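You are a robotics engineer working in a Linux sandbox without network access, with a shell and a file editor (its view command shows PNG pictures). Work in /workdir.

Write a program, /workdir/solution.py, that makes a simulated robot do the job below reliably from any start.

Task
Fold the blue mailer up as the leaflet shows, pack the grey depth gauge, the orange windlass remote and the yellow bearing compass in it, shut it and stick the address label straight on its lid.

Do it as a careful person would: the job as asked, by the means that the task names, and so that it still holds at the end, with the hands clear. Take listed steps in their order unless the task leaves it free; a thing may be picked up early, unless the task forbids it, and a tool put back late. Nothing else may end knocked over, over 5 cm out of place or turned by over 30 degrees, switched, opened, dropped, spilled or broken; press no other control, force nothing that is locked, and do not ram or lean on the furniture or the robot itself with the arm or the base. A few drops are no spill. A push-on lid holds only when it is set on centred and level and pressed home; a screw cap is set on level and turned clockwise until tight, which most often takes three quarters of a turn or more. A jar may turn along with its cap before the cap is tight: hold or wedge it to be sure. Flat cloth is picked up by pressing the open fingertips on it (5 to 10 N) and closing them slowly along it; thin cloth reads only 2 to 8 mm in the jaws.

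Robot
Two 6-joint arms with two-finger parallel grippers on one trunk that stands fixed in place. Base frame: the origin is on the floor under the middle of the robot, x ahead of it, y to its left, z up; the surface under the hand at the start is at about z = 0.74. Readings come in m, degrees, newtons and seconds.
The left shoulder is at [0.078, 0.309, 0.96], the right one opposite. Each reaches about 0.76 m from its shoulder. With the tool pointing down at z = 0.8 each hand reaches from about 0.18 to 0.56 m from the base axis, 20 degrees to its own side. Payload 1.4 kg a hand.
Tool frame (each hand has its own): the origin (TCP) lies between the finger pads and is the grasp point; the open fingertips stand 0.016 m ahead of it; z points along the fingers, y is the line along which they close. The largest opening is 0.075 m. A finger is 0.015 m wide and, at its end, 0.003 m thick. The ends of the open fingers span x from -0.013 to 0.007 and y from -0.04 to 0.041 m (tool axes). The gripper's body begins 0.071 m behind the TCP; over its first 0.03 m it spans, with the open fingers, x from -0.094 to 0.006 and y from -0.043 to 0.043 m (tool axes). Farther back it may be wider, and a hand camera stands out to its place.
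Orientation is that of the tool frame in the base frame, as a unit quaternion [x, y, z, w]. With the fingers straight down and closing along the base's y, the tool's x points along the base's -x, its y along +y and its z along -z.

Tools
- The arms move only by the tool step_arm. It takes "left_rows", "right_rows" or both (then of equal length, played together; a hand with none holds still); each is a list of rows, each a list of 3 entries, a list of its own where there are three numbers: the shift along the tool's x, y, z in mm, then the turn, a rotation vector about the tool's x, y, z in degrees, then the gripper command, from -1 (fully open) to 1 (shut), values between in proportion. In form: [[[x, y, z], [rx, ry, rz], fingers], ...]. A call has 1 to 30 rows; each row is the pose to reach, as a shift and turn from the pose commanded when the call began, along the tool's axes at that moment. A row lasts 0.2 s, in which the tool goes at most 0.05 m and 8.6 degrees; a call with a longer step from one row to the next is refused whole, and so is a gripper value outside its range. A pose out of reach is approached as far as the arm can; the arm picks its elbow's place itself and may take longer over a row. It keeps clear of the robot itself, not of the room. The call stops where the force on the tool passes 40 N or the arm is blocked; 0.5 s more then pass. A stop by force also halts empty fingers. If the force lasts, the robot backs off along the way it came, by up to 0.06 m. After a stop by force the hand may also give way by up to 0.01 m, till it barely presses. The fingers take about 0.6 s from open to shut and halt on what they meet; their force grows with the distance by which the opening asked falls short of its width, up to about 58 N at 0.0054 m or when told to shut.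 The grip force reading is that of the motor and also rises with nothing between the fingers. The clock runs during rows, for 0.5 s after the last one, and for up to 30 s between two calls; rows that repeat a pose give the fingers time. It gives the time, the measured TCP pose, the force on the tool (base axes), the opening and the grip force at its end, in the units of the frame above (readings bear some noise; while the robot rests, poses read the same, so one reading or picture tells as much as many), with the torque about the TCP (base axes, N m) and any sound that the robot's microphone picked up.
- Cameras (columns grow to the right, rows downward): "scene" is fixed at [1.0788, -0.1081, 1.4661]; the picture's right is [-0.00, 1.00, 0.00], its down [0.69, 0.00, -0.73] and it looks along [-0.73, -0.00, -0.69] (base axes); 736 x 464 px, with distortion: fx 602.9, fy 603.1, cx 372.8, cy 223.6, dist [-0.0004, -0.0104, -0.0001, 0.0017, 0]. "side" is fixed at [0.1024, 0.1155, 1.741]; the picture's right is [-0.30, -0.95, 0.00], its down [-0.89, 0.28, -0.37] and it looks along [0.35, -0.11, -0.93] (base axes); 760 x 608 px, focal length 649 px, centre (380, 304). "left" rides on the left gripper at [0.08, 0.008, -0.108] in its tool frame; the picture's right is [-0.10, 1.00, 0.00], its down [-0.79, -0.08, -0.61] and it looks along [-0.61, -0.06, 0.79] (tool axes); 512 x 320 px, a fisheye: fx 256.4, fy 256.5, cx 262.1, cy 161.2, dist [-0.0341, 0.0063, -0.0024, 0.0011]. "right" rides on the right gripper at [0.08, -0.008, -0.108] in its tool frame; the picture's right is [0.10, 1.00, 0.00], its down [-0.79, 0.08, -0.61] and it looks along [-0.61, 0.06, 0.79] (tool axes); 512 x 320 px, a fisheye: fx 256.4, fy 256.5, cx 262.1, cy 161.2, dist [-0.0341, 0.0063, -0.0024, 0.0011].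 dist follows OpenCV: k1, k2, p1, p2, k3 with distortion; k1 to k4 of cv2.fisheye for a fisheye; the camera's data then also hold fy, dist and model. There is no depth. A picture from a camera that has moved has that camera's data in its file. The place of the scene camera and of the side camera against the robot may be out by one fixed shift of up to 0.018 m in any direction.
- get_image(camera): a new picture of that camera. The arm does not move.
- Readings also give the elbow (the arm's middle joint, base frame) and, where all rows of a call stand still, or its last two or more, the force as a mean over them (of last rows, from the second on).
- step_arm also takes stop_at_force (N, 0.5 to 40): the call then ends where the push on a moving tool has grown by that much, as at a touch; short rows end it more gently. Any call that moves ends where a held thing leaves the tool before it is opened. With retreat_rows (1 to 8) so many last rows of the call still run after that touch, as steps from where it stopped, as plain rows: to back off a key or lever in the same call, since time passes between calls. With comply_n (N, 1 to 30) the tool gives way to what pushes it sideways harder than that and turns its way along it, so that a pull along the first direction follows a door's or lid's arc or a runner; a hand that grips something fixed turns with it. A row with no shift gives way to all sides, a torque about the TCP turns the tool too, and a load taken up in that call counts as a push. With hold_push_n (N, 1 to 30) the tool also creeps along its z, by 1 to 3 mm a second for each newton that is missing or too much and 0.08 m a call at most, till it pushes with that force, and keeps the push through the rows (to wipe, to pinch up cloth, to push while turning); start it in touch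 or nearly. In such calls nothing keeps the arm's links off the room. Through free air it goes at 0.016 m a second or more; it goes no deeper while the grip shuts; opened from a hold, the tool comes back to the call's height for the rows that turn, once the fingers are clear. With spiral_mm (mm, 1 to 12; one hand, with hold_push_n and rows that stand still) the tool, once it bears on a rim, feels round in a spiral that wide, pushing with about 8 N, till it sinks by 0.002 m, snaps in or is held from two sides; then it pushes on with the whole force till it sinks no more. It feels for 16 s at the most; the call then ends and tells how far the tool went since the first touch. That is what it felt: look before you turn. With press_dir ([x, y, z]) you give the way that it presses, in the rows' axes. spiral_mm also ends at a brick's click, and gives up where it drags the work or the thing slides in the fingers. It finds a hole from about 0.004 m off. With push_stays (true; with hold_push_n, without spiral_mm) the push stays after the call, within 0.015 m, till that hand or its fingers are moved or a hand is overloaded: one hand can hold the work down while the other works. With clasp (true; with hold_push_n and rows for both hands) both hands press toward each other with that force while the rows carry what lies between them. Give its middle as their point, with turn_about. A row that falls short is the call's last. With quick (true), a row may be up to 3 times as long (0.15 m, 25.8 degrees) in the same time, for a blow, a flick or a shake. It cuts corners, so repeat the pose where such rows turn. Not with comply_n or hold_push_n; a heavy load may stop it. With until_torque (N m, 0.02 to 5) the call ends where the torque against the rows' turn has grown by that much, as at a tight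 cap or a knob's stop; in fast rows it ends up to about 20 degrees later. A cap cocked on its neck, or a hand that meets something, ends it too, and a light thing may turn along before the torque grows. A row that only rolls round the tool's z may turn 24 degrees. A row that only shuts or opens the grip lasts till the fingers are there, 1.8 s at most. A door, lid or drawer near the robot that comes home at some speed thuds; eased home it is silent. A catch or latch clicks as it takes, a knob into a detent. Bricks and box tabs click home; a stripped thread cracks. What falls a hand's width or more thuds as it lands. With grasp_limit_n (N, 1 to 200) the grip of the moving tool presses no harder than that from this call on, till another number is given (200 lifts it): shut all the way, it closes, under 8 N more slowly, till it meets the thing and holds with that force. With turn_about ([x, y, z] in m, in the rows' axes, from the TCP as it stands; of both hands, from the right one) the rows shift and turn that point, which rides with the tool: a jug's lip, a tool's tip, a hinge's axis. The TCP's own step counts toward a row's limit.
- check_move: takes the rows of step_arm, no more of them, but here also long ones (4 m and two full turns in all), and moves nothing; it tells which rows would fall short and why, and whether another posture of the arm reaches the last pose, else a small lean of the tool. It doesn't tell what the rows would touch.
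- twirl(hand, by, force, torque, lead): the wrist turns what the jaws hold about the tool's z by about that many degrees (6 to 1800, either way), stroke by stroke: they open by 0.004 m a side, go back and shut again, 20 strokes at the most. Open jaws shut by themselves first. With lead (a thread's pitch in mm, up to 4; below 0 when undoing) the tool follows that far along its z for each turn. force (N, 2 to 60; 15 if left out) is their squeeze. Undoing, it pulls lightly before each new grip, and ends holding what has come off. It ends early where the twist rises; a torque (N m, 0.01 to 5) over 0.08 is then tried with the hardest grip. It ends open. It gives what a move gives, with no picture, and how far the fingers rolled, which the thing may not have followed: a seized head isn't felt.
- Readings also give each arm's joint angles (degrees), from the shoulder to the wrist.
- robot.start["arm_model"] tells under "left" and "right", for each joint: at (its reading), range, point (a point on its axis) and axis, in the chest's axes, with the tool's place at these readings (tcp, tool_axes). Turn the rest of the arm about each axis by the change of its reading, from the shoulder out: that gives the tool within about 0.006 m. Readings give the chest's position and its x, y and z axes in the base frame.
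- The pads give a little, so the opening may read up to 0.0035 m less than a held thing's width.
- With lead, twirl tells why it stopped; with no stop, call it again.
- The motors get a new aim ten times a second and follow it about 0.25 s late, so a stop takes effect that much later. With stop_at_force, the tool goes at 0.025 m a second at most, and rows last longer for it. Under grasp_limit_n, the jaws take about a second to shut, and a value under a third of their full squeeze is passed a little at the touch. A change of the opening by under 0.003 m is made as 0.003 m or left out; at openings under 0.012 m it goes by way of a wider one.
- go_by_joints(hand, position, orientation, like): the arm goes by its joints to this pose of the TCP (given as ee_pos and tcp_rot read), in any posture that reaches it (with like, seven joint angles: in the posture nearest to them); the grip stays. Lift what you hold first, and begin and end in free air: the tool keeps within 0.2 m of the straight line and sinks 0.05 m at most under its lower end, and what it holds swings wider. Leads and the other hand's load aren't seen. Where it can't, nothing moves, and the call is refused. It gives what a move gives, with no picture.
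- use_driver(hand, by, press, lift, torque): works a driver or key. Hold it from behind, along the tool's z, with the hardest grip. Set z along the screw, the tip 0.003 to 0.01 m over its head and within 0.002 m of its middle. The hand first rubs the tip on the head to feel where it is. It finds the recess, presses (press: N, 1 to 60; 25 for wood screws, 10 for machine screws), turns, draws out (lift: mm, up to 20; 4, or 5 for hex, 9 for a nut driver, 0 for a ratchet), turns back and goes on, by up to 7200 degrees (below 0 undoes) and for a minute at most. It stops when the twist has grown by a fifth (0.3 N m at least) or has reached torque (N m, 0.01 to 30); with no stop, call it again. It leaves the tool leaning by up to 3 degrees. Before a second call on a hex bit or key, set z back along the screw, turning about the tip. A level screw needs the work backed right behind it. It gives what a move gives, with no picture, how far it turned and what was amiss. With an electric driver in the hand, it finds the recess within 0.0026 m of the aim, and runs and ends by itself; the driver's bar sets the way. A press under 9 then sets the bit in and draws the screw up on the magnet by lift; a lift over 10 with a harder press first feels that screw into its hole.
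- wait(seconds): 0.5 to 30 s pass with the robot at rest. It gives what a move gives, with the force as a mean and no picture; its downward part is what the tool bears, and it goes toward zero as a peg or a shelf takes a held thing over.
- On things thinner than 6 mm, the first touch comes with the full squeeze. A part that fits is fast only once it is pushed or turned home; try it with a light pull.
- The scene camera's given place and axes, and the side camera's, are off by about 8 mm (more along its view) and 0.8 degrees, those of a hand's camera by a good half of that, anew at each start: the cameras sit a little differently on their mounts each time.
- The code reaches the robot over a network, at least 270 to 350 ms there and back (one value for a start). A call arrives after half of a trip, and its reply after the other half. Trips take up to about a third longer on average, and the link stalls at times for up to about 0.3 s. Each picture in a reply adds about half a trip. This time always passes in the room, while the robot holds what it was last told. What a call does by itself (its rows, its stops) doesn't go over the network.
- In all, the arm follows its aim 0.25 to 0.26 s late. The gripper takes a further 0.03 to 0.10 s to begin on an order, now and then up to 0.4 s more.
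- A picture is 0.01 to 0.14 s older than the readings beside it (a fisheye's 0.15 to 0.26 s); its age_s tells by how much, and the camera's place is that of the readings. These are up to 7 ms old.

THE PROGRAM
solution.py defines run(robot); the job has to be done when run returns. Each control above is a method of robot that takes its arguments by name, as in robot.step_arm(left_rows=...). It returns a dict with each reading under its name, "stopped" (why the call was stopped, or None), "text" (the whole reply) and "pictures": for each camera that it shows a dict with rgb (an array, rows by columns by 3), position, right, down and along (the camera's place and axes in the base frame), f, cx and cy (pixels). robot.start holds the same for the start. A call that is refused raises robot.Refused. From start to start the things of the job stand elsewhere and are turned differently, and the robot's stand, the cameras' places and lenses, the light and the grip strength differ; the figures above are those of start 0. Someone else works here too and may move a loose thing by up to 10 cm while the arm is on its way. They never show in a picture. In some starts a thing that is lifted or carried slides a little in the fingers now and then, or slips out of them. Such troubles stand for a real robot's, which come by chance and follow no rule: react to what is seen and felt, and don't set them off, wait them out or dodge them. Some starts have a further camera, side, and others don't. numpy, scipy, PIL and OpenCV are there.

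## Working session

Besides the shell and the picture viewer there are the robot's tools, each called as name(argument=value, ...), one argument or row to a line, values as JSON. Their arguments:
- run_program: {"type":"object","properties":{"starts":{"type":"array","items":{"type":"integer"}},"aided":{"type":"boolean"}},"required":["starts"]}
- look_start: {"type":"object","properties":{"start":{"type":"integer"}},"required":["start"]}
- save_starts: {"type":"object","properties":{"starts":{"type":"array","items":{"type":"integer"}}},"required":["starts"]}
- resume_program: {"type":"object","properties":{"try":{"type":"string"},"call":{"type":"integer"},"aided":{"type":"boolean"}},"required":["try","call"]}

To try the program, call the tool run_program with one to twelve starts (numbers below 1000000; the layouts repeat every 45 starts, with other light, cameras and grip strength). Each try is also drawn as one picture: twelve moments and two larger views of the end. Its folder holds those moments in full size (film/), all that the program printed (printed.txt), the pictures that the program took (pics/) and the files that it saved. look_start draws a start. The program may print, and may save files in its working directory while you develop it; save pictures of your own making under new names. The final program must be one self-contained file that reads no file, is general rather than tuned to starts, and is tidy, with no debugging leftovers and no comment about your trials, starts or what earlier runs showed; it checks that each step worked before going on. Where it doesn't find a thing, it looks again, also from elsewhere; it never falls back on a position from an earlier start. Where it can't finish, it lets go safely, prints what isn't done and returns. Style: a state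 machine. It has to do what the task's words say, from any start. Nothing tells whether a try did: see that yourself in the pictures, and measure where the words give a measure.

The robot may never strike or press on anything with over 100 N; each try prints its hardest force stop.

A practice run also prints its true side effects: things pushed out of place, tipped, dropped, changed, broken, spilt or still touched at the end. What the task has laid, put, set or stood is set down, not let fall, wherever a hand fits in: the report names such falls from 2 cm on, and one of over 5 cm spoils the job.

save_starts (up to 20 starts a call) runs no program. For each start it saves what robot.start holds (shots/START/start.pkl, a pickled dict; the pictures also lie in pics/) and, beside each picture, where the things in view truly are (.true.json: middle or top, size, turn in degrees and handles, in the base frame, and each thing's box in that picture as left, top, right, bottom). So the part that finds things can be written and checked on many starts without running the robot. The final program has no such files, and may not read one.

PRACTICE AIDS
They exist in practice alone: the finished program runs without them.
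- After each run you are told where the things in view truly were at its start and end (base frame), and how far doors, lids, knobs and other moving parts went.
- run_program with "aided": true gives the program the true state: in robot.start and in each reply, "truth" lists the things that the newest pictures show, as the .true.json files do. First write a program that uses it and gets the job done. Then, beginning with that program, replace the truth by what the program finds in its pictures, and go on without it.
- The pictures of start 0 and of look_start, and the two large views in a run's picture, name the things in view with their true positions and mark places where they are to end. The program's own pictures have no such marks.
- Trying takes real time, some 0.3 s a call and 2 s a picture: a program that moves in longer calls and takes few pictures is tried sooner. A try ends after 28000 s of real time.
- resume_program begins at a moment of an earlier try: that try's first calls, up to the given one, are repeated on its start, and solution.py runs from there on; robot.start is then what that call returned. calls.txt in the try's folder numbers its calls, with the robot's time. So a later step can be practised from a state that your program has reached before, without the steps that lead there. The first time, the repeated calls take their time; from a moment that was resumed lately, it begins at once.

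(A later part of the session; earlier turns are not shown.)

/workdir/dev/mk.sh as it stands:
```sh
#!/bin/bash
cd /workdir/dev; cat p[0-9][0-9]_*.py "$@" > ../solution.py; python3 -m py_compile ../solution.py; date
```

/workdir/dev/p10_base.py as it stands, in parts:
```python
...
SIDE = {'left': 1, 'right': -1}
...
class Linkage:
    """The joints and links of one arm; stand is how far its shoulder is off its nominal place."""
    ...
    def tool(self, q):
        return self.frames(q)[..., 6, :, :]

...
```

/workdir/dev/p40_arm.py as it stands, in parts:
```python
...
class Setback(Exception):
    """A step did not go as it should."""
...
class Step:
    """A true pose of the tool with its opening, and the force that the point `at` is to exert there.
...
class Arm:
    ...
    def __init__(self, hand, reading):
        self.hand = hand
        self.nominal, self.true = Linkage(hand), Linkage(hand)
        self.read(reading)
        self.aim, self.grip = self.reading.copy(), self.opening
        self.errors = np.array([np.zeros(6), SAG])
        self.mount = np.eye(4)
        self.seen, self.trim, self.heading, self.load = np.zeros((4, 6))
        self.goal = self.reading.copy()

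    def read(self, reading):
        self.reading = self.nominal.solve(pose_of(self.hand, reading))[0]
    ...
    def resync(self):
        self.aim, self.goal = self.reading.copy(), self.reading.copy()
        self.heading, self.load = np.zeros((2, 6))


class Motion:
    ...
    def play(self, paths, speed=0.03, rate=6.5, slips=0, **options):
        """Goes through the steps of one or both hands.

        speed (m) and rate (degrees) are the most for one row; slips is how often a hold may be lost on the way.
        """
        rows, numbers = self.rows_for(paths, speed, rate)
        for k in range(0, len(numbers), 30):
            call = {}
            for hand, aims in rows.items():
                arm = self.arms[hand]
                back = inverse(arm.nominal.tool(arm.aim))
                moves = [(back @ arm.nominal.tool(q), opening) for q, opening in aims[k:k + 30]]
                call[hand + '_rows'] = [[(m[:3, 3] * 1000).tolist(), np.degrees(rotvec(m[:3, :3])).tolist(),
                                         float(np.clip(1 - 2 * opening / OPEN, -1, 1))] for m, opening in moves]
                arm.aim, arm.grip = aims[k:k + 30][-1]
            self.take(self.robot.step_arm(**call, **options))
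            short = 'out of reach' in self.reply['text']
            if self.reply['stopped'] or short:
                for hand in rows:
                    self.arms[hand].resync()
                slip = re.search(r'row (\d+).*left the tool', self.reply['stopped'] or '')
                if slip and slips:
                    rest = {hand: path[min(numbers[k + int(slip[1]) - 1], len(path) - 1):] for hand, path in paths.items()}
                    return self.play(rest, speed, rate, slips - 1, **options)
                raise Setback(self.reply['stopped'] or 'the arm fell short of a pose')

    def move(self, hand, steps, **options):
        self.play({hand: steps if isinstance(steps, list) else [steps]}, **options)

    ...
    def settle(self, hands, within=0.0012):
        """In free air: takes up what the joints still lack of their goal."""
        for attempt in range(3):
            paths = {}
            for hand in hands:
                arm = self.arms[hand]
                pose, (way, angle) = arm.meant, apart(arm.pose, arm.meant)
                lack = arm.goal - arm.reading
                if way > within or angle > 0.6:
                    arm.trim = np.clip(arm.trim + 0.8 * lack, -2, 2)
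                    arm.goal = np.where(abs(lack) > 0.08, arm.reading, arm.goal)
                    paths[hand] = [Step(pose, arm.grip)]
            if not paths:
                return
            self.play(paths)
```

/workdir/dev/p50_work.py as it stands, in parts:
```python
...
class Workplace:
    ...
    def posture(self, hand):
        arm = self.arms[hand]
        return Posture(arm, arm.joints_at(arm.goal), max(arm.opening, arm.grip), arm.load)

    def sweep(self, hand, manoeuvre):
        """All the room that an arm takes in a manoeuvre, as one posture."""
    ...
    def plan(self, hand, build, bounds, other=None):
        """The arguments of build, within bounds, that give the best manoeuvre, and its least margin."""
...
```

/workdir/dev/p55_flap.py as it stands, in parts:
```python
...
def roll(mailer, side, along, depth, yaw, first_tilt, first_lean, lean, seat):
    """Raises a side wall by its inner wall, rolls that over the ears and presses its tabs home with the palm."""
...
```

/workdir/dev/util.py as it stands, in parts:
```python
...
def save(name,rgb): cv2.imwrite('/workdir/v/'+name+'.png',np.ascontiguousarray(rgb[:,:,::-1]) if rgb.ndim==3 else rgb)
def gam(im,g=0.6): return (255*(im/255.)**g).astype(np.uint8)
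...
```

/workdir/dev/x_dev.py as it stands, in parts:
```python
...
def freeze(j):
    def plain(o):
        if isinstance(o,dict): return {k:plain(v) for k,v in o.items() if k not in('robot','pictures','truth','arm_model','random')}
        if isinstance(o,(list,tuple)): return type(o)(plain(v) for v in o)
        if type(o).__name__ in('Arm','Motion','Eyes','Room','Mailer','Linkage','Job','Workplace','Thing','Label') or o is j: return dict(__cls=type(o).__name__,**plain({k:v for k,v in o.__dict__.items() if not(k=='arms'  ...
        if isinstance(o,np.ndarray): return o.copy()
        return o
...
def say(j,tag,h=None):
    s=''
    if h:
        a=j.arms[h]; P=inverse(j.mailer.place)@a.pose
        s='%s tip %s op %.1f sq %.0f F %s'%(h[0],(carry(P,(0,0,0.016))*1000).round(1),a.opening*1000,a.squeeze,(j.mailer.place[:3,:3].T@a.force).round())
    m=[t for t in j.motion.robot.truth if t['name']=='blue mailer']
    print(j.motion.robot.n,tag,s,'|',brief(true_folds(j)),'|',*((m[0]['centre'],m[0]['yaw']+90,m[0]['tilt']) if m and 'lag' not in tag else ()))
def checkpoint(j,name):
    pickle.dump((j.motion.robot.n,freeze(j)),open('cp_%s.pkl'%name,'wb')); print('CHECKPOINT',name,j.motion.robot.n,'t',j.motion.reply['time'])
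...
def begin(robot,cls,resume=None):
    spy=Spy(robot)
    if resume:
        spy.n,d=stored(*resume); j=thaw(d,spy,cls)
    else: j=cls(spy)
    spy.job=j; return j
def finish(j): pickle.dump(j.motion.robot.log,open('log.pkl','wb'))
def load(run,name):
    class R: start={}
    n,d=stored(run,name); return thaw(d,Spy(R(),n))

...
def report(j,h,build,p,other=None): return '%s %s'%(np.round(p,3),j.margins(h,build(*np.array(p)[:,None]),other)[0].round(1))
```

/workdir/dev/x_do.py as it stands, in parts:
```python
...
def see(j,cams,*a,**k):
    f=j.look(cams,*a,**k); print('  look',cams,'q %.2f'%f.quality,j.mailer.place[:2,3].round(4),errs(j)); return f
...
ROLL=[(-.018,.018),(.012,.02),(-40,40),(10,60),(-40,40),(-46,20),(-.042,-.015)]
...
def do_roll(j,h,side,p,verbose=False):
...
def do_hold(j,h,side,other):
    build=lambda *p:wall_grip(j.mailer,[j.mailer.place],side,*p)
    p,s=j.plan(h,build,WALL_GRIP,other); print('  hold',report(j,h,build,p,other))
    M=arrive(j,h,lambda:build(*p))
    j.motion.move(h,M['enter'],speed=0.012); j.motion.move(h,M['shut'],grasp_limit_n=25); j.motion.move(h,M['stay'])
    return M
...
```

```bash
cd /workdir/runs/048_start14; sed -n 335,372p calls.txt | cut -c1-260; echo; head -60 printed.txt | cut -c1-250
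```

```text
335 774.4 s get_image
336 774.9 s get_image
337 775.3 s get_image
338 781.9 s step_arm
339 783.0 s step_arm
340 783.3 s get_image
341 784.5 s step_arm
342 786.2 s step_arm
343 788.4 s step_arm
344 790.8 s step_arm
345 793.1 s step_arm
346 793.4 s get_image
347 793.9 s get_image
348 794.3 s get_image
349 814.9 s step_arm
350 815.9 s step_arm
351 816.9 s step_arm
352 817.2 s get_image
353 818.4 s step_arm
354 819.5 s step_arm
355 820.5 s step_arm
356 821.5 s step_arm
357 823.1 s step_arm
358 825.3 s step_arm
359 826.5 s step_arm
360 838.1 s step_arm
361 839.3 s step_arm
362 840.5 s step_arm
363 841.8 s step_arm
364 842.1 s get_image
365 843.5 s step_arm
366 844.8 s step_arm
367 846.1 s step_arm
368 847.3 s step_arm
369 848.7 s step_arm
370 853.7 s step_arm
371 855.5 s step_arm
372 855.8 s get_image

  look ['left', 'right', 'scene'] q 0.70 [ 0.405 -0.028] left inner 97/99 left wing 0/-1
  grip [ -0.034   0.022 -16.01   -0.613] [4.8 2.  2.  2.  2.  1.6 1.6]
  look ['left'] q 0.60 [ 0.403 -0.03 ] left inner 97/99 left wing 0/-1
  look ['left', 'right', 'scene'] q 0.60 [0.388 0.029] left top 82/79 left inner 97/100
348 carried l tip [-33.2 101.   89.5] op 30.0 sq 0 F [-1.  0. -0.] | Ltop=79 LfrontE=90 Linner=100 Louter=90 LbackE=90 front=88 back=88 | [0.401, 0.029, 0.741] 0.0 0
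CHECKPOINT carried 348 t 793.1
  hold [ -0.034   0.022 -15.277  -0.396] [5.3 2.  1.5 2.  2.  1.4 1.6]
  look ['left'] q 0.53 [0.388 0.028] left top 82/79 left inner 97/100
[ -0.014   0.012   1.94   39.063 -15.349 -24.826  -0.026] [3.9 2.  2.  2.  1.6 0.2 1.4]
  look ['right'] q 0.71 [0.39  0.032] left top 82/79 left inner 97/102
372 lift [Router=64 Rtop=8 Rinner=30] lag 44.6 boost 1.90 r tip [  15.3 -132.9  145.3] op 0.0 sq 44 F [1. 1. 1.] | LfrontE=90 Ltop=79 Linner=102 Louter=90 LbackE=90 front=88 RbackE=87 RfrontE=87 |
376 stand [Router=90 Rtop=10 Rinner=48] lag 44.3 boost 2.20 r tip [  23.8 -107.9  117.7] op 74.9 sq 0 F [1. 0. 1.] | LfrontE=90 Ltop=79 Linner=102 Louter=90 LbackE=90 RbackE=87 front=88 RfrontE=87 |
380 over [Router=90 Rtop=10 Rinner=88] lag 40.4 boost 2.06 r tip [ 23.8 -91.2  91. ] op 46.0 sq 0 F [-0. -0. -0.] | LfrontE=90 Ltop=79 Linner=102 Louter=90 RbackE=87 LbackE=90 RfrontE=87 front=88 |
383 down [Router=90 Rtop=42 Rinner=122] lag 51.7 boost 2.20 r tip [ 29.2 -97.   76.2] op 19.0 sq 0 F [-1. -1.  1.] | LfrontE=90 Ltop=79 Linner=102 Louter=90 RbackE=87 RfrontE=87 LbackE=90 front=88 |
386 lean [] lag 48.2 boost 1.00 r tip [  71.1 -104.1   63.6] op 16.0 sq 0 F [-3. -1.  1.] | LfrontE=90 RbackE=87 Ltop=79 Linner=102 Louter=90 LbackE=90 RfrontE=87 front=88 |
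CHECKPOINT leanright 386 t 879.2
388 seat [] lag 54.8 boost 2.20 r tip [  74.7 -103.1   62.5] op 16.0 sq 0 F [-6. -2.  6.] | LfrontE=90 RbackE=87 Ltop=79 Linner=102 Louter=90 LbackE=90 RfrontE=87 front=88 |
390 seat [] lag 55.4 boost 1.56 r tip [  75.3 -101.5   59.8] op 16.0 sq 0 F [-8. -1. 12.] | LfrontE=90 RbackE=87 Ltop=79 Linner=102 Louter=90 LbackE=90 RfrontE=87 front=88 |
392 seat [Router=90 Rtop=90 Rinner=90] lag 53.5 boost 1.32 r tip [  74.3 -100.7   57.9] op 15.6 sq 0 F [-8. -1. 17.] | LfrontE=90 RbackE=87 Ltop=79 Linner=102 Louter=90 LbackE=90 RfrontE=87 front=88 |
394 rock [] lag 51.9 boost 1.26 r tip [  74.8 -101.2   55.8] op 20.5 sq 0 F [-9. -0. 18.] | LfrontE=90 RbackE=87 Ltop=79 Linner=102 Louter=90 LbackE=90 RfrontE=87 front=88 |
396 rock [] lag 12.7 boost 1.01 r tip [  50.9 -111.9   16. ] op 16.0 sq 1 F [-0.  2.  1.] | RbackE=76 LfrontE=90 Ltop=78 Linner=102 Louter=90 RfrontE=87 LbackE=90 front=88 |
398 rock [] lag 10.0 boost 0.94 r tip [  46.7 -113.2    7.6] op 16.0 sq 3 F [-1.  2.  3.] | RbackE=80 LfrontE=90 Ltop=78 Linner=102 Louter=90 RfrontE=87 LbackE=90 Rinner=14 |
400 rock [] lag 17.1 boost 0.93 r tip [  48.2 -118.1    6. ] op 21.3 sq 2 F [2. 1. 4.] | RbackE=68 LfrontE=90 Ltop=78 Linner=102 Louter=90 RfrontE=76 LbackE=90 Rinner=14 |
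402 rock [] lag 13.6 boost 0.94 r tip [  47.3 -113.4    6. ] op 14.8 sq 2 F [0. 2. 4.] | RbackE=77 LfrontE=90 Ltop=78 Linner=102 Louter=90 RfrontE=84 LbackE=90 Rinner=14 |
404 rock [] lag 11.5 boost 0.93 r tip [  47.2 -112.3    6.5] op 14.8 sq 4 F [-1.  3.  3.] | RbackE=84 LfrontE=90 Ltop=78 Linner=102 Louter=90 RfrontE=87 LbackE=90 front=89 |
406 rock [] lag 17.7 boost 0.93 r tip [  48.3 -118.8    5.9] op 21.3 sq 1 F [1. 2. 4.] | RbackE=69 LfrontE=90 Ltop=78 Linner=102 Louter=90 RfrontE=77 LbackE=90 Rinner=14 |
408 rock [] lag 14.4 boost 0.94 r tip [  46.  -115.5    5.7] op 14.4 sq 2 F [-0.  2.  2.] | RbackE=77 LfrontE=90 Ltop=78 Linner=102 Louter=90 RfrontE=84 LbackE=90 Rinner=14 |
410 rock [] lag 11.2 boost 0.93 r tip [  45.8 -113.2    6.8] op 15.2 sq 7 F [-3.  1.  4.] | RbackE=86 LfrontE=90 Ltop=78 Linner=102 Louter=90 RfrontE=87 LbackE=90 front=89 |
412 rock [] lag 15.8 boost 0.93 r tip [  47.2 -117.     6. ] op 21.3 sq 1 F [-0.  2.  3.] | RbackE=79 LfrontE=90 Ltop=78 Linner=102 Louter=90 RfrontE=81 LbackE=90 Rinner=14 |
414 rock [] lag 14.6 boost 0.93 r tip [  46.8 -114.9    5.4] op 14.4 sq 4 F [1. 2. 4.] | RbackE=78 LfrontE=90 Ltop=78 Linner=102 Louter=90 RfrontE=85 LbackE=90 Rinner=14 |
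416 rock [] lag 12.1 boost 0.92 r tip [  46.4 -112.6    6.1] op 14.8 sq 7 F [-2.  2.  4.] | RbackE=88 LfrontE=90 Ltop=78 Linner=102 Louter=90 RfrontE=87 LbackE=90 front=89 |
Traceback (most recent call last):
  File "solution.py", line 1593, in run
    M=do_roll(j,'right','right',p)
  File "solution.py", line 1548, in do_roll
    assert j.motion.clicks>c
           ^^^^^^^^^^^^^^^^^
AssertionError
```

```bash
cd /workdir/dev; cat > t7.py <<'E'
from lib import *
import sys
for run in sys.argv[1:]:
    L=pickle.load(open(glob.glob('/workdir/runs/%s*/log.pkl'%run)[0],'rb'))
    for l in L:
        s=l['state']['arms']; out=[]
        for h in SIDE:
            a=s[h]; K=Linkage(h)
            out.append('%s aim-read %s trim %s F %s'%(h[0],((K.tool(a['aim'])-K.tool(a['reading']))[:3,3]*1000).round(),a['trim'].round(1),a['force'].round()))
        print(run,l['n'],*out)
E
python3 t7.py 045 046 048 | cut -c1-230 | awk 'NR%2==0' | head -60; grep -n '!!' ../runs/04[5-8]*/printed.txt | cut -c1-260
```

```text
045 234 l aim-read [-54.  60. -63.] trim [ 0.1  0.1  0.3 -0.2  0.1 -0.1] F [ 0. -0. 15.] r aim-read [ 2. -3. -4.] trim [-0.2  0.6 -0.8  0.3  0.1 -0.2] F [-1. -2. -0.]
045 241 l aim-read [-54.  60. -63.] trim [ 0.1  0.1  0.3 -0.2  0.1 -0.1] F [ 0.  0. 15.] r aim-read [-22. -14. -30.] trim [-0.2  0.6 -0.8  0.3  0.1 -0.2] F [2. 1. 5.]
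045 245 l aim-read [-53.  62. -63.] trim [ 0.1  0.1  0.3 -0.2  0.1 -0.1] F [ 0. -0. 14.] r aim-read [-1. -0.  1.] trim [-0.2  0.6 -0.8  0.3  0.1 -0.2] F [ 1.  1. -0.]
045 258 l aim-read [-54.  62. -63.] trim [ 0.1  0.1  0.3 -0.2  0.1 -0.1] F [-0.  0. 16.] r aim-read [-24. -14. -34.] trim [ 0.2  0.2 -0.2  0.1  0.1 -0.2] F [1. 1. 5.]
045 262 l aim-read [-53.  62. -63.] trim [ 0.1  0.1  0.3 -0.2  0.1 -0.1] F [-0.  1. 16.] r aim-read [-2.  0.  0.] trim [ 0.2  0.2 -0.2  0.1  0.1 -0.2] F [ 0.  1. -1.]
045 268 l aim-read [-53.  62. -63.] trim [ 0.1  0.1  0.3 -0.2  0.1 -0.1] F [ 0.  1. 16.] r aim-read [ 1. -0.  0.] trim [ 0.1  0.2  0.1 -0.3  0.2 -0.3] F [1. 1. 0.]
045 275 l aim-read [-53.  62. -63.] trim [ 0.1  0.1  0.3 -0.2  0.1 -0.1] F [ 0.  1. 16.] r aim-read [-22. -14. -31.] trim [ 0.1  0.2  0.1 -0.3  0.2 -0.3] F [2. 1. 3.]
045 278 l aim-read [-53.  62. -63.] trim [ 0.1  0.1  0.3 -0.2  0.1 -0.1] F [-0.  0. 14.] r aim-read [-34. -21. -45.] trim [ 0.1  0.2  0.1 -0.3  0.2 -0.3] F [3. 1. 5.]
045 281 l aim-read [ 3. -4.  6.] trim [ 0.1  0.1  0.3 -0.2  0.1 -0.1] F [ 0.  1. -1.] r aim-read [-34. -21. -45.] trim [ 0.1  0.2  0.1 -0.3  0.2 -0.3] F [-1.  1.  8.]
045 290 l aim-read [ 1. -5.  2.] trim [ 0.2 -0.  -0.  -0.1 -0.1  0.1] F [-0.  2.  1.] r aim-read [-34. -21. -45.] trim [ 0.1  0.2  0.1 -0.3  0.2 -0.3] F [1. 0. 6.]
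045 298 l aim-read [ -6.   2. -10.] trim [ 0.2 -0.  -0.  -0.1 -0.1  0.1] F [-1.  1.  3.] r aim-read [-34. -21. -45.] trim [ 0.1  0.2  0.1 -0.3  0.2 -0.3] F [1. 2. 6.]
045 305 l aim-read [ -0.  11. -19.] trim [ 0.2 -0.  -0.  -0.1 -0.1  0.1] F [-6.  3.  8.] r aim-read [-38. -12. -48.] trim [ 0.1  0.2  0.1 -0.3  0.2 -0.3] F [ 2. -1. -1.]
045 309 l aim-read [-24.  27. -43.] trim [ 0.2 -0.  -0.  -0.1 -0.1  0.1] F [-5.  2. 18.] r aim-read [-38. -12. -48.] trim [ 0.1  0.2  0.1 -0.3  0.2 -0.3] F [ 3. -2. -2.]
045 313 l aim-read [-35.  35. -52.] trim [ 0.2 -0.  -0.  -0.1 -0.1  0.1] F [-3.  2. 22.] r aim-read [-38. -12. -48.] trim [ 0.1  0.2  0.1 -0.3  0.2 -0.3] F [ 2. -1. -1.]
045 318 l aim-read [-34.  35. -50.] trim [ 0.2 -0.  -0.  -0.1 -0.1  0.1] F [-3.  4. 23.] r aim-read [-39.  -9. -48.] trim [ 0.1  0.2  0.1 -0.3  0.2 -0.3] F [ 5.  1. -6.]
045 323 l aim-read [-33.  36. -49.] trim [ 0.2 -0.  -0.  -0.1 -0.1  0.1] F [-4.  4. 22.] r aim-read [-40.  -8. -48.] trim [ 0.1  0.2  0.1 -0.3  0.2 -0.3] F [ 4. -1. -3.]
045 328 l aim-read [-33.  37. -48.] trim [ 0.2 -0.  -0.  -0.1 -0.1  0.1] F [-3.  5. 22.] r aim-read [-41.  -6. -48.] trim [ 0.1  0.2  0.1 -0.3  0.2 -0.3] F [ 3.  1. -3.]
046 307 l aim-read [ -7.  16. -33.] trim [ 0.2 -0.  -0.  -0.1 -0.1  0.1] F [-7.  3. 15.] r aim-read [-38. -12. -48.] trim [ 0.1  0.2  0.1 -0.3  0.2 -0.3] F [ 3. -2. -1.]
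046 311 l aim-read [-38.  39. -54.] trim [ 0.2 -0.  -0.  -0.1 -0.1  0.1] F [-3.  0. 21.] r aim-read [-38. -12. -48.] trim [ 0.1  0.2  0.1 -0.3  0.2 -0.3] F [ 2. -2.  0.]
046 315 l aim-read [-41.  41. -54.] trim [ 0.2 -0.  -0.  -0.1 -0.1  0.1] F [-3. -1. 22.] r aim-read [-38. -12. -48.] trim [ 0.1  0.2  0.1 -0.3  0.2 -0.3] F [ 2. -1.  1.]
046 319 l aim-read [-41.  42. -53.] trim [ 0.2 -0.  -0.  -0.1 -0.1  0.1] F [-2. -0. 24.] r aim-read [-38. -13. -48.] trim [ 0.1  0.2  0.1 -0.3  0.2 -0.3] F [ 1. -2.  0.]
046 323 l aim-read [-35.  35. -53.] trim [ 0.2 -0.  -0.  -0.1 -0.1  0.1] F [-6.  6. 23.] r aim-read [-39. -12. -48.] trim [ 0.1  0.2  0.1 -0.3  0.2 -0.3] F [ 4. -0. -3.]
046 327 l aim-read [ 0. -0.  1.] trim [ 0.2 -0.  -0.  -0.1 -0.1  0.1] F [1. 0. 0.] r aim-read [-38. -14. -48.] trim [ 0.1  0.2  0.1 -0.3  0.2 -0.3] F [1. 1. 1.]
046 330 l aim-read [ 0.  1. -0.] trim [ 0.2 -0.  -0.  -0.1 -0.1  0.1] F [ 0.  0. -1.] r aim-read [-21. -14. -41.] trim [ 0.1  0.2  0.1 -0.3  0.2 -0.3] F [ 1.  0. -2.]
046 332 l aim-read [ 0.  1. -0.] trim [ 0.2 -0.  -0.  -0.1 -0.1  0.1] F [ 0.  0. -1.] r aim-read [-21. -14. -41.] trim [ 0.1  0.2  0.1 -0.3  0.2 -0.3] F [ 1.  0. -2.]
048 336 l aim-read [ 2. -1.  5.] trim [ 0.2 -0.  -0.  -0.1 -0.1  0.1] F [-0. -0. -1.] r aim-read [ 1. -3. -2.] trim [ 0.1  0.2  0.1 -0.3  0.2 -0.3] F [-1.  1. -0.]
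048 340 l aim-read [ 1. -0.  1.] trim [-0.1 -0.1 -0.2  0.3  0.5 -0.4] F [-1.  2.  1.] r aim-read [ 1. -3. -2.] trim [ 0.1  0.2  0.1 -0.3  0.2 -0.3] F [-1. -0. -0.]
048 347 l aim-read [2. 0. 5.] trim [-0.1 -0.1 -0.2  0.3  0.5 -0.4] F [-1.  0. -0.] r aim-read [ 1. -3. -2.] trim [ 0.1  0.2  0.1 -0.3  0.2 -0.3] F [-1.  1.  0.]
048 352 l aim-read [-0. -1.  3.] trim [-0.1 -0.4 -0.1  0.3  0.2 -0.2] F [ 1. -1.  0.] r aim-read [ 1. -3. -2.] trim [ 0.1  0.2  0.1 -0.3  0.2 -0.3] F [-1.  0. -0.]
048 372 l aim-read [-20.  17. -20.] trim [ 0.1 -0.4  0.1  0.1  0.4 -0.1] F [ 0. -0. 11.] r aim-read [-16.  -8. -40.] trim [-1.9  1.7 -1.7  2.  -2.  -2. ] F [1. 1. 1.]
048 380 l aim-read [-21.  17. -20.] trim [ 0.1 -0.4  0.1  0.1  0.4 -0.1] F [ 1. -0. 11.] r aim-read [-25. -14. -47.] trim [-1.9  1.7 -1.7  2.  -2.  -2. ] F [-0.  0. -0.]
048 386 l aim-read [-21.  18. -20.] trim [ 0.1 -0.4  0.1  0.1  0.4 -0.1] F [ 0. -0. 12.] r aim-read [-21. -19. -46.] trim [-1.9  1.7 -1.7  2.  -2.  -2. ] F [-3. -1.  1.]
048 390 l aim-read [-21.  18. -20.] trim [ 0.1 -0.4  0.1  0.1  0.4 -0.1] F [-0. -1. 11.] r aim-read [-57. -43. -89.] trim [-1.9  1.7 -1.7  2.  -2.  -2. ] F [-8. -0. 12.]
048 394 l aim-read [-22.  19. -20.] trim [ 0.1 -0.4  0.1  0.1  0.4 -0.1] F [ 1. -1.  8.] r aim-read [ -83.  -60. -108.] trim [-1.9  1.7 -1.7  2.  -2.  -2. ] F [-9.  0. 18.]
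048 398 l aim-read [-22.  19. -20.] trim [ 0.1 -0.4  0.1  0.1  0.4 -0.1] F [ 0. -2.  8.] r aim-read [-53. -50. -58.] trim [-1.9  1.7 -1.7  2.  -2.  -2. ] F [-1.  2.  3.]
048 402 l aim-read [-23.  19. -20.] trim [ 0.1 -0.4  0.1  0.1  0.4 -0.1] F [-1. -0. 11.] r aim-read [-58. -50. -58.] trim [-1.9  1.7 -1.7  2.  -2.  -2. ] F [0. 2. 4.]
048 406 l aim-read [-23.  19. -20.] trim [ 0.1 -0.4  0.1  0.1  0.4 -0.1] F [ 0. -0. 12.] r aim-read [-59. -45. -58.] trim [-1.9  1.7 -1.7  2.  -2.  -2. ] F [1. 2. 4.]
048 410 l aim-read [-23.  20. -20.] trim [ 0.1 -0.4  0.1  0.1  0.4 -0.1] F [ 2. -0. 10.] r aim-read [-49. -50. -55.] trim [-1.9  1.7 -1.7  2.  -2.  -2. ] F [-3.  1.  4.]
048 414 l aim-read [-23.  20. -20.] trim [ 0.1 -0.4  0.1  0.1  0.4 -0.1] F [-0. -1. 10.] r aim-read [-58. -49. -57.] trim [-1.9  1.7 -1.7  2.  -2.  -2. ] F [1. 2. 4.]
../runs/045_start14/printed.txt:32:  !! 300 stopped in row 2 (left hand): the held thing left the tool; the commanded pose is now the measured one ["left joints allow a turn about the tool's z of: [70.0, -60.0]", 'stopped in row 2 (left hand): the held thing l
../runs/045_start14/printed.txt:40:  !! 314 stopped in row 7 (left hand): the held thing left the tool; the commanded pose is now the measured one ["left joints allow a turn about the tool's z of: [50.0, -60.0]", 'stopped in row 7 (left hand): the held thing l
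../runs/045_start14/printed.txt:43:  !! 319 stopped in row 8 (left hand): the held thing left the tool; the commanded pose is now the measured one ["left joints allow a turn about the tool's z of: [50.0, -60.0]", 'stopped in row 8 (left hand): the held thing l
../runs/045_start14/printed.txt:46:  !! 324 stopped in row 9 (left hand): the held thing left the tool; the commanded pose is now the measured one ["left joints allow a turn about the tool's z of: [50.0, -60.0]", 'stopped in row 9 (left hand): the held thing l
../runs/045_start14/printed.txt:49:  !! 329 stopped in row 10 (left hand): the held thing left the tool; the commanded pose is now the measured one ["left joints allow a turn about the tool's z of: [40.0, -60.0]", 'stopped in row 10 (left hand): the held thing
../runs/046_start14/printed.txt:10:  !! 324 None ["left joints allow a turn about the tool's z of: [180.0, -60.0]", 'heard: click, click']
```

```bash
cd /workdir/dev; python3 - <<'E'
s=open('p40_arm.py').read()
s=s.replace("""        self.goal = self.reading.copy()

    def read""","""        self.goal, self.step = self.reading.copy(), None

    def read""")
old=s[s.index("            short = 'out of reach'"):s.index("    def move(self")]
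new='''            if self.reply['stopped'] or 'out of reach' in self.reply['text']:
                holds = {hand: [arm.step] for hand, arm in self.arms.items() if hand not in paths and arm.load.any()}
                for hand in SIDE if self.reply['stopped'] else paths:
                    self.arms[hand].resync()
                slip = re.search(r'row (\\d+).*left the tool', self.reply['stopped'] or '')
                if slip and slips:
                    rest = {hand: path[min(numbers[k + int(slip[1]) - 1], len(path) - 1):] for hand, path in paths.items()}
                    return self.play(rest | holds, speed, rate, slips - 1, **options)
                raise Setback(self.reply['stopped'] or 'the arm fell short of a pose')
        for hand, path in paths.items():
            self.arms[hand].step = path[-1]

'''
s=s.replace(old,new)
s=s.replace("""                lack = arm.goal - arm.reading
                if way > within or angle > 0.6:
""","""                lack = arm.goal - arm.reading
                if abs(lack).max() > 4:
                    arm.resync()
                    paths[hand] = [Step(pose, arm.grip)]
                elif way > within or angle > 0.6:
""")
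open('p40_arm.py','w').write(s)
E
cat > e29.py <<'E'
def run(robot):
    j=begin(robot,Workplace,('048','carried'))
    try:
        j.arms['right'].resync()
        for a in j.arms.values(): a.step=None
        build=lambda *p:roll(j.mailer,'right',*p)
        p,s=j.plan('right',build,ROLL); H=do_hold(j,'left','left',j.sweep('right',build(*p)))
        build=lambda *p:roll(j.mailer,'right',*p)
        p,s=j.plan('right',build,ROLL,j.posture('left')); print(report(j,'right',build,p,j.posture('left')))
        M=do_roll(j,'right','right',p)
        j.motion.move('right',M['leave'][1:],speed=0.015)
        j.motion.move('left',H['leave'],speed=0.015); see(j,['right','left','scene'],0.005,2); say(j,'free')
        checkpoint(j,'walls')
    finally: finish(j)
E
./mk.sh x_dev.py x_do.py e29.py
```

```text
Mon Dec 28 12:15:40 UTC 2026
```

resume_program(
  try="048",
  call=348,
  aided=true,
)

```text
refused: try: one of 037_start14, 038_start14, 039_start14, 040_start14, 041_start14, 042_start14, 043_start14, 044_start14, 045_start14, 046_start14, 047_start14, 048_start14
```

resume_program(
  try="048_start14",
  call=348,
  aided=true,
)

```text
start 14: the program crashed; ended at 870 s after 32 calls; force stops 0; side effects: ml box right side is still touched; ml box right inner is still touched; ml box left side is still touched; ml box left inner is still touched; picture: runs/049_start14/film.png
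truly, at the start (base frame, m): blue mailer middle [0.394, -0.033, 0.741], turned -76.0 degrees; grey depth gauge middle [0.628, 0.269, 0.758], turned -97.0 degrees; blue mailer inside top [0.397, -0.032, 0.743], turned -76.0 degrees; orange windlass remote middle [0.538, 0.275, 0.758], turned -90.0 degrees; yellow bearing compass middle [0.454, 0.281, 0.758], turned -94.0 degrees; address label middle [0.533, -0.335, 0.815], turned -53.0 degrees; blue mailer front wall middle [0.302, -0.057, 0.741], turned to 0.0 degrees (shut 90.0, open 0.0); blue mailer right front ear middle [0.334, -0.18, 0.741], turned to -0.0 degrees (shut 90.0, open 0.0); blue mailer right outer wall middle [0.427, -0.166, 0.741], turned to 0.0 degrees (shut 90.0, open 0.0); blue mailer right wall top middle [0.436, -0.202, 0.741], turned to 0.0 degrees (shut 90.0, open 0.0); blue mailer right inner wall middle [0.445, -0.237, 0.741], turned to 0.0 degrees (shut 90.0, open 0.0); blue mailer left front ear middle [0.271, 0.067, 0.741], turned to -0.0 degrees (shut 90.0, open 0.0); blue mailer right back ear middle [0.516, -0.134, 0.741], turned to 0.0 degrees (shut 90.0, open 0.0); blue mailer back wall middle [0.486, -0.01, 0.741], turned to -0.0 degrees (shut 90.0, open 0.0); blue mailer left outer wall middle [0.36, 0.099, 0.741], turned to 0.0 degrees (shut 90.0, open 0.0); blue mailer left wall top middle [0.351, 0.135, 0.741], turned to 0.0 degrees (shut 90.0, open 0.0)
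truly, at the end (base frame, m): blue mailer middle [0.409, 0.032, 0.741], turned -87.0 degrees; grey depth gauge middle [0.628, 0.269, 0.758], turned -97.0 degrees; blue mailer inside top [0.413, 0.032, 0.743], turned -87.0 degrees; orange windlass remote middle [0.538, 0.275, 0.758], turned -90.0 degrees; yellow bearing compass middle [0.454, 0.281, 0.758], turned -94.0 degrees; address label middle [0.533, -0.335, 0.815], turned -53.0 degrees; blue mailer right inner wall middle [0.414, -0.061, 0.781], turned to 126.2 degrees (shut 90.0, open 0.0); blue mailer right outer wall middle [0.415, -0.071, 0.775], turned to 90.4 degrees (shut 90.0, open 0.0); blue mailer left front ear middle [0.368, 0.129, 0.775], turned to 89.8 degrees (shut 90.0, open 0.0); blue mailer right back ear middle [0.45, -0.066, 0.774], turned to 90.1 degrees (shut 90.0, open 0.0); blue mailer right wall top middle [0.415, -0.068, 0.811], turned to 45.2 degrees (shut 90.0, open 0.0); blue mailer left wall top middle [0.403, 0.131, 0.809], turned to 78.8 degrees (shut 90.0, open 0.0); blue mailer right front ear middle [0.38, -0.07, 0.775], turned to 90.1 degrees (shut 90.0, open 0.0); blue mailer left inner wall middle [0.403, 0.128, 0.777], turned to 101.5 degrees (shut 90.0, open 0.0); blue mailer left outer wall middle [0.402, 0.135, 0.775], turned to 90.3 degrees (shut 90.0, open 0.0); blue mailer left back ear middle [0.437, 0.134, 0.774], turned to 89.8 degrees (shut 90.0, open 0.0)
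truly, parts that move: blue mailer front wall turns from 90 (shut) to 0 (open) degrees: 0 at the start, 0 to 88.1 on the way, 88.1 at the end; blue mailer right front ear turns from 90 (shut) to 0 (open) degrees: -0 at the start, -0 to 90.2 on the way, 90.1 at the end; blue mailer right outer wall turns from 90 (shut) to 0 (open) degrees: 0 at the start, 0 to 90.4 on the way, 90.4 at the end; blue mailer right wall top turns from 90 (shut) to 0 (open) degrees: 0 at the start, -0.7 to 45.2 on the way, 45.2 at the end; blue mailer right inner wall turns from 90 (shut) to 0 (open) degrees: 0 at the start, 0 to 137.6 on the way, 126.2 at the end; blue mailer left front ear turns from 90 (shut) to 0 (open) degrees: -0 at the start, -0 to 89.9 on the way, 89.8 at the end; blue mailer right back ear turns from 90 (shut) to 0 (open) degrees: 0 at the start, 0 to 90.1 on the way, 90.1 at the end; blue mailer back wall turns from 90 (shut) to 0 (open) degrees: -0 at the start, -0 to 88.5 on the way, 88.5 at the end
ft [Router=64 Rtop=8 Rinner=30] lag 4.0 boost 0.87 r tip [   4.5 -130.   111.6] op 0.0 sq 44 F [-1. -1.  1.] | LfrontE=90 Rinner=31 Ltop=79 Linner=102 Louter=90 Rtop=9 LbackE=90 Router=64 RfrontE=87 |
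370 stand [Router=90 Rtop=10 Rinner=48] lag 1.9 boost 1.24 r tip [   8.4 -107.8   84.3] op 74.9 sq 0 F [-1. -3.  2.] | LfrontE=90 Rtop=14 Rinner=37 Ltop=79 Linner=102 Louter=90 Router=90 RbackE=90 RfrontE=90 |
374 over [Router=90 Rtop=10 Rinner=88] lag 1.8 boost 0.99 r tip [  8.5 -86.9  63.7] op 46.0 sq 0 F [-1. -2.  3.] | Rtop=15 Rinner=78 LfrontE=90 Ltop=79 Router=90 Linner=102 Louter=90 RbackE=90 RfrontE=90 LbackE=90 |
377 down [Router=90 Rtop=42 Rinner=122] lag 6.2 boost 2.20 r tip [ 10.7 -96.6  43.2] op 18.2 sq 6 F [-3. -1.  5.] | Rtop=18 Rinner=138 Router=90 LfrontE=90 RbackE=90 Ltop=79 RfrontE=90 Linner=102 Louter=90 LbackE=90 |
380 lean [] lag 11.5 boost 1.00 r tip [ 34.3 -98.3  30.9] op 16.7 sq 8 F [-5. -2.  6.] | Rinner=126 Router=90 LfrontE=90 RbackE=90 Rtop=45 Ltop=79 RfrontE=90 Linner=102 Louter=90 LbackE=90 |
Traceback (most recent call last):
  File "solution.py", line 1594, in run
    M=do_roll(j,'right','right',p)
  File "solution.py", line 1547, in do_roll
    go('over',speed=0.004); go('down',speed=0.004,slips=5); go('lean',speed=0.008,rate=3,slips=5); checkpoint(j,'lean'+side)
                                                                                                   ~~~~~~~~~~^^^^^^^^^^^^^^^
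  File "solution.py", line 1431, in checkpoint
    pickle.dump((j.motion.robot.n,freeze(j)),open('cp_%s.pkl'%name,'wb')); print('CHECKPOINT',name,j.motion.robot.n,'t',j.motion.reply['time'])
    ~~~~~~~~~~~^^^^^^^^^^^^^^^^^^^^^^^^^^^^^^^^^^^^^^^^^^^^^^^^^^^^^^^^^^
_pickle.PicklingError: Can't pickle <class '<run_path>.Step'>: import of module '<run_path>' failed

During handling of the above exception, another exception occurred:

Traceback (most recent call last):
  File "solution.py", line 1598, in run
    finally: finish(j)
             ~~~~~~^^^
  File "solution.py", line 1441, in finish
    def finish(j): pickle.dump(j.motion.robot.log,open('log.pkl','wb'))
                   ~~~~~~~~~~~^^^^^^^^^^^^^^^^^^^^^^^^^^^^^^^^^^^^^^^^^
_pickle.PicklingError: Can't pickle <class '<run_path>.Step'>: import of module '<run_path>' failed
```

```bash
cd /workdir/dev; sed -i "s/in('Arm','Motion'/in('Step','Arm','Motion'/" x_dev.py; ./mk.sh x_dev.py x_do.py e29.py
```

```text
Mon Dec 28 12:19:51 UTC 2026
```

resume_program(
  try="048_start14",
  call=348,
  aided=true,
)

```text
start 14: the program ran to its end; ended at 896 s after 57 calls; force stops 0; side effects: none; picture: runs/050_start14/film.png
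truly, at the start (base frame, m): blue mailer middle [0.394, -0.033, 0.741], turned -76.0 degrees; grey depth gauge middle [0.628, 0.269, 0.758], turned -97.0 degrees; blue mailer inside top [0.397, -0.032, 0.743], turned -76.0 degrees; orange windlass remote middle [0.538, 0.275, 0.758], turned -90.0 degrees; yellow bearing compass middle [0.454, 0.281, 0.758], turned -94.0 degrees; address label middle [0.533, -0.335, 0.815], turned -53.0 degrees; blue mailer front wall middle [0.302, -0.057, 0.741], turned to 0.0 degrees (shut 90.0, open 0.0); blue mailer right front ear middle [0.334, -0.18, 0.741], turned to -0.0 degrees (shut 90.0, open 0.0); blue mailer right outer wall middle [0.427, -0.166, 0.741], turned to 0.0 degrees (shut 90.0, open 0.0); blue mailer right wall top middle [0.436, -0.202, 0.741], turned to 0.0 degrees (shut 90.0, open 0.0); blue mailer right inner wall middle [0.445, -0.237, 0.741], turned to 0.0 degrees (shut 90.0, open 0.0); blue mailer left front ear middle [0.271, 0.067, 0.741], turned to -0.0 degrees (shut 90.0, open 0.0); blue mailer right back ear middle [0.516, -0.134, 0.741], turned to 0.0 degrees (shut 90.0, open 0.0); blue mailer back wall middle [0.486, -0.01, 0.741], turned to -0.0 degrees (shut 90.0, open 0.0); blue mailer left outer wall middle [0.36, 0.099, 0.741], turned to 0.0 degrees (shut 90.0, open 0.0); blue mailer left wall top middle [0.351, 0.135, 0.741], turned to 0.0 degrees (shut 90.0, open 0.0)
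truly, at the end (base frame, m): blue mailer middle [0.41, 0.032, 0.741], turned -89.0 degrees; grey depth gauge middle [0.628, 0.269, 0.758], turned -97.0 degrees; blue mailer inside top [0.414, 0.032, 0.743], turned -89.0 degrees; orange windlass remote middle [0.538, 0.275, 0.758], turned -90.0 degrees; yellow bearing compass middle [0.454, 0.281, 0.758], turned -94.0 degrees; address label middle [0.533, -0.335, 0.815], turned -53.0 degrees; blue mailer right wall top middle [0.412, -0.068, 0.809], turned to 83.8 degrees (shut 90.0, open 0.0); blue mailer right lid wing middle [0.476, -0.084, 0.869], turned to 0.2 degrees (shut 90.0, open 0.0); blue mailer left wall top middle [0.409, 0.132, 0.809], turned to 76.6 degrees (shut 90.0, open 0.0); blue mailer right inner wall middle [0.412, -0.064, 0.776], turned to 95.5 degrees (shut 90.0, open 0.0); blue mailer right back ear middle [0.446, -0.068, 0.774], turned to 89.5 degrees (shut 90.0, open 0.0); blue mailer right outer wall middle [0.412, -0.072, 0.775], turned to 89.6 degrees (shut 90.0, open 0.0); blue mailer left front ear middle [0.374, 0.132, 0.774], turned to 89.6 degrees (shut 90.0, open 0.0); blue mailer right front ear middle [0.377, -0.069, 0.774], turned to 89.5 degrees (shut 90.0, open 0.0); blue mailer left inner wall middle [0.409, 0.128, 0.777], turned to 102.6 degrees (shut 90.0, open 0.0); blue mailer left outer wall middle [0.409, 0.135, 0.775], turned to 89.7 degrees (shut 90.0, open 0.0)
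truly, parts that move: blue mailer front wall turns from 90 (shut) to 0 (open) degrees: 0 at the start, 0 to 88.1 on the way, 88.1 at the end; blue mailer right front ear turns from 90 (shut) to 0 (open) degrees: -0 at the start, -0 to 90.1 on the way, 89.5 at the end; blue mailer right outer wall turns from 90 (shut) to 0 (open) degrees: 0 at the start, 0 to 90.4 on the way, 89.6 at the end; blue mailer right wall top turns from 90 (shut) to 0 (open) degrees: 0 at the start, -1.1 to 83.8 on the way, 83.8 at the end; blue mailer right inner wall turns from 90 (shut) to 0 (open) degrees: 0 at the start, 0 to 136.3 on the way, 95.5 at the end; blue mailer left front ear turns from 90 (shut) to 0 (open) degrees: -0 at the start, -0 to 90 on the way, 89.6 at the end; blue mailer right back ear turns from 90 (shut) to 0 (open) degrees: 0 at the start, 0 to 90.1 on the way, 89.5 at the end; blue mailer back wall turns from 90 (shut) to 0 (open) degrees: -0 at the start, -0 to 88.5 on the way, 88.5 at the end
r=90 RfrontE=90 LfrontE=90 Rtop=49 Ltop=78 Linner=102 RbackE=90 Louter=90 LbackE=90 |
CHECKPOINT leanright 382 t 870.4
384 seat [] lag 12.6 boost 1.24 r tip [ 36.9 -97.1  21.5] op 16.7 sq 7 F [-4. -1.  8.] | Router=90 Rinner=122 LfrontE=90 RfrontE=90 Rtop=56 Ltop=78 RbackE=90 Linner=102 Louter=90 LbackE=90 |
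386 seat [] lag 12.8 boost 1.05 r tip [ 35.7 -97.   16.6] op 16.3 sq 5 F [-2. -0. 14.] | Router=90 Rinner=120 LfrontE=90 RfrontE=90 Rtop=60 Ltop=78 RbackE=90 Linner=102 Louter=90 LbackE=90 |
  !! 387 stopped in row 1 (right hand): the held thing left the tool; the commanded pose is now the measured one ["right joints allow a turn about the tool's z of: [80.0, -150.0]", 'stopped in row 1 (right hand): the held thing left the tool; the commanded pose is now the measured one']
389 seat [Router=90 Rtop=90 Rinner=90] lag 14.2 boost 1.01 r tip [ 35.4 -95.3  14.3] op 16.0 sq 4 F [-5. -1. 25.] | Router=90 Rinner=118 LfrontE=90 RfrontE=90 Rtop=62 RbackE=90 Ltop=78 Linner=102 Louter=90 LbackE=90 |
391 rock [] lag 14.2 boost 1.00 r tip [ 33.9 -93.9  12.8] op 21.3 sq 0 F [-4.  1. 25.] | Router=90 Rinner=111 LfrontE=90 RfrontE=90 Rtop=63 RbackE=90 Ltop=78 Linner=102 Louter=90 LbackE=90 |
393 rock [] lag 12.5 boost 1.00 r tip [ 34.4 -95.7  12.9] op 15.2 sq 4 F [-4.  1. 24.] | Router=90 Rinner=113 LfrontE=90 RfrontE=90 Rtop=67 RbackE=90 Ltop=78 Linner=102 Louter=90 LbackE=90 |
395 rock [] lag 19.7 boost 0.99 r tip [ 34.5 -93.9  12.3] op 16.0 sq 14 F [-4. -3. 26.] | Router=90 Rinner=104 LfrontE=90 RfrontE=90 Rtop=76 RbackE=90 Ltop=78 Linner=102 Louter=90 LbackE=90 |
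  !! 396 None ["right joints allow a turn about the tool's z of: [80.0, -160.0]", 'heard: click, click']
397 rock [] lag 17.4 boost 0.98 r tip [ 33.7 -89.8  11.2] op 20.9 sq 0 F [-3.  3. 23.] | Rinner=98 Router=90 LfrontE=90 RfrontE=90 Rtop=82 RbackE=90 Ltop=78 Linner=102 Louter=90 LbackE=90 |
  look ['right', 'scene'] q 0.66 [0.406 0.039] right inner 90/96 right back ear 87/90 right top 90/84 left top 82/78 right front ear 86/90 left inner 97/102
400 rolled  | Router=90 Rinner=96 LfrontE=90 RbackE=90 Rtop=84 Ltop=78 RfrontE=90 Linner=102 Louter=90 LbackE=90 | [0.421, 0.038, 0.741] 3.0 0
  look ['right', 'left', 'scene'] q 0.61 [0.398 0.03 ] right top 90/84 left top 82/77 right inner 90/96 right back ear 87/90 right front ear 86/90 left inner 97/103
405 free  | Rtop=84 Ltop=77 Rinner=96 RbackE=90 Router=90 LfrontE=90 RfrontE=90 Linner=103 Louter=90 | [0.41, 0.032, 0.741] 1.0 0
CHECKPOINT walls 405 t 894.3
```

```bash
cd /workdir/dev; cat mont.py last.py; ls ../runs/050_start14/pics | tail -8
```

```text
from util import *
import sys
d=sorted(glob.glob('../runs/%s*'%(sys.argv[3] if len(sys.argv)>3 else '')))[-1]
L=pickle.load(open(d+'/log.pkl','rb'))
L=[l for l in L if sys.argv[1]=='all' or l['cam'] in sys.argv[1].split(',')]
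sel=eval('L['+sys.argv[2]+']') if ':' in sys.argv[2] else [L[int(i)] for i in sys.argv[2].split(',')]
ims=[]
for l in sel:
    im=l['pic']['rgb']
    if l['cam'] in('scene','side'):
        p=proj(l['pic'],np.array([0.39,-0.04,0.8])); x=int(np.clip(p[0]-200,0,im.shape[1]-400)); y=int(np.clip(p[1]-125,0,im.shape[0]-250)); im=im[y:y+250,x:x+400]
    im=cv2.resize(im,(512,320),interpolation=cv2.INTER_CUBIC); cv2.putText(im,'%s %s'%(l['n'],l['cam']),(5,20),0,0.6,(0,255,0),2); ims.append(im)
n=3 if len(ims)>4 else 2
while len(ims)%n: ims.append(0*ims[0])
save('a',gam(np.vstack([np.hstack(ims[j:j+n]) for j in range(0,len(ims),n)]),0.7))
from util import *
import sys
d=sorted(glob.glob('../runs/*'))[-1]
L=pickle.load(open(d+'/log.pkl','rb'))
sel=eval('L['+sys.argv[1]+']') if len(sys.argv)>1 else L
ims=[]
for l in sel:
    im=l['pic']['rgb']
    if l['cam'] in('scene','side'):
        p=proj(l['pic'],np.array([0.39,-0.04,0.8])); x=int(np.clip(p[0]-200,0,im.shape[1]-400)); y=int(np.clip(p[1]-125,0,im.shape[0]-250)); im=im[y:y+250,x:x+400]
    im=cv2.resize(im,(640,400),interpolation=cv2.INTER_CUBIC); cv2.putText(im,str(l['tag']),(5,20),0,0.6,(0,255,0),2); ims.append(im)
n=3 if len(ims)>4 else 2
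while len(ims)%n: ims.append(0*ims[0])
save('a',gam(np.vstack([np.hstack(ims[j:j+n]) for j in range(0,len(ims),n)]),0.8))
460_scene.json
460_scene.png
463_right.json
463_right.png
464_left.json
464_left.png
465_scene.json
465_scene.png
```

```bash
cd /workdir/dev; python3 - <<'E'
from lib import *
d='/workdir/runs/050_start14/pics/'
ims=[cv2.imread(d+n)[...,::-1] for n in('465_scene.png','463_right.png','464_left.png')]
a=ims[0]; b=np.vstack(ims[1:]); a=cv2.resize(a,(1015,640),interpolation=cv2.INTER_CUBIC)
save('a',gam(np.hstack([a,b]),0.8))
E
```

```text
(no output)
```

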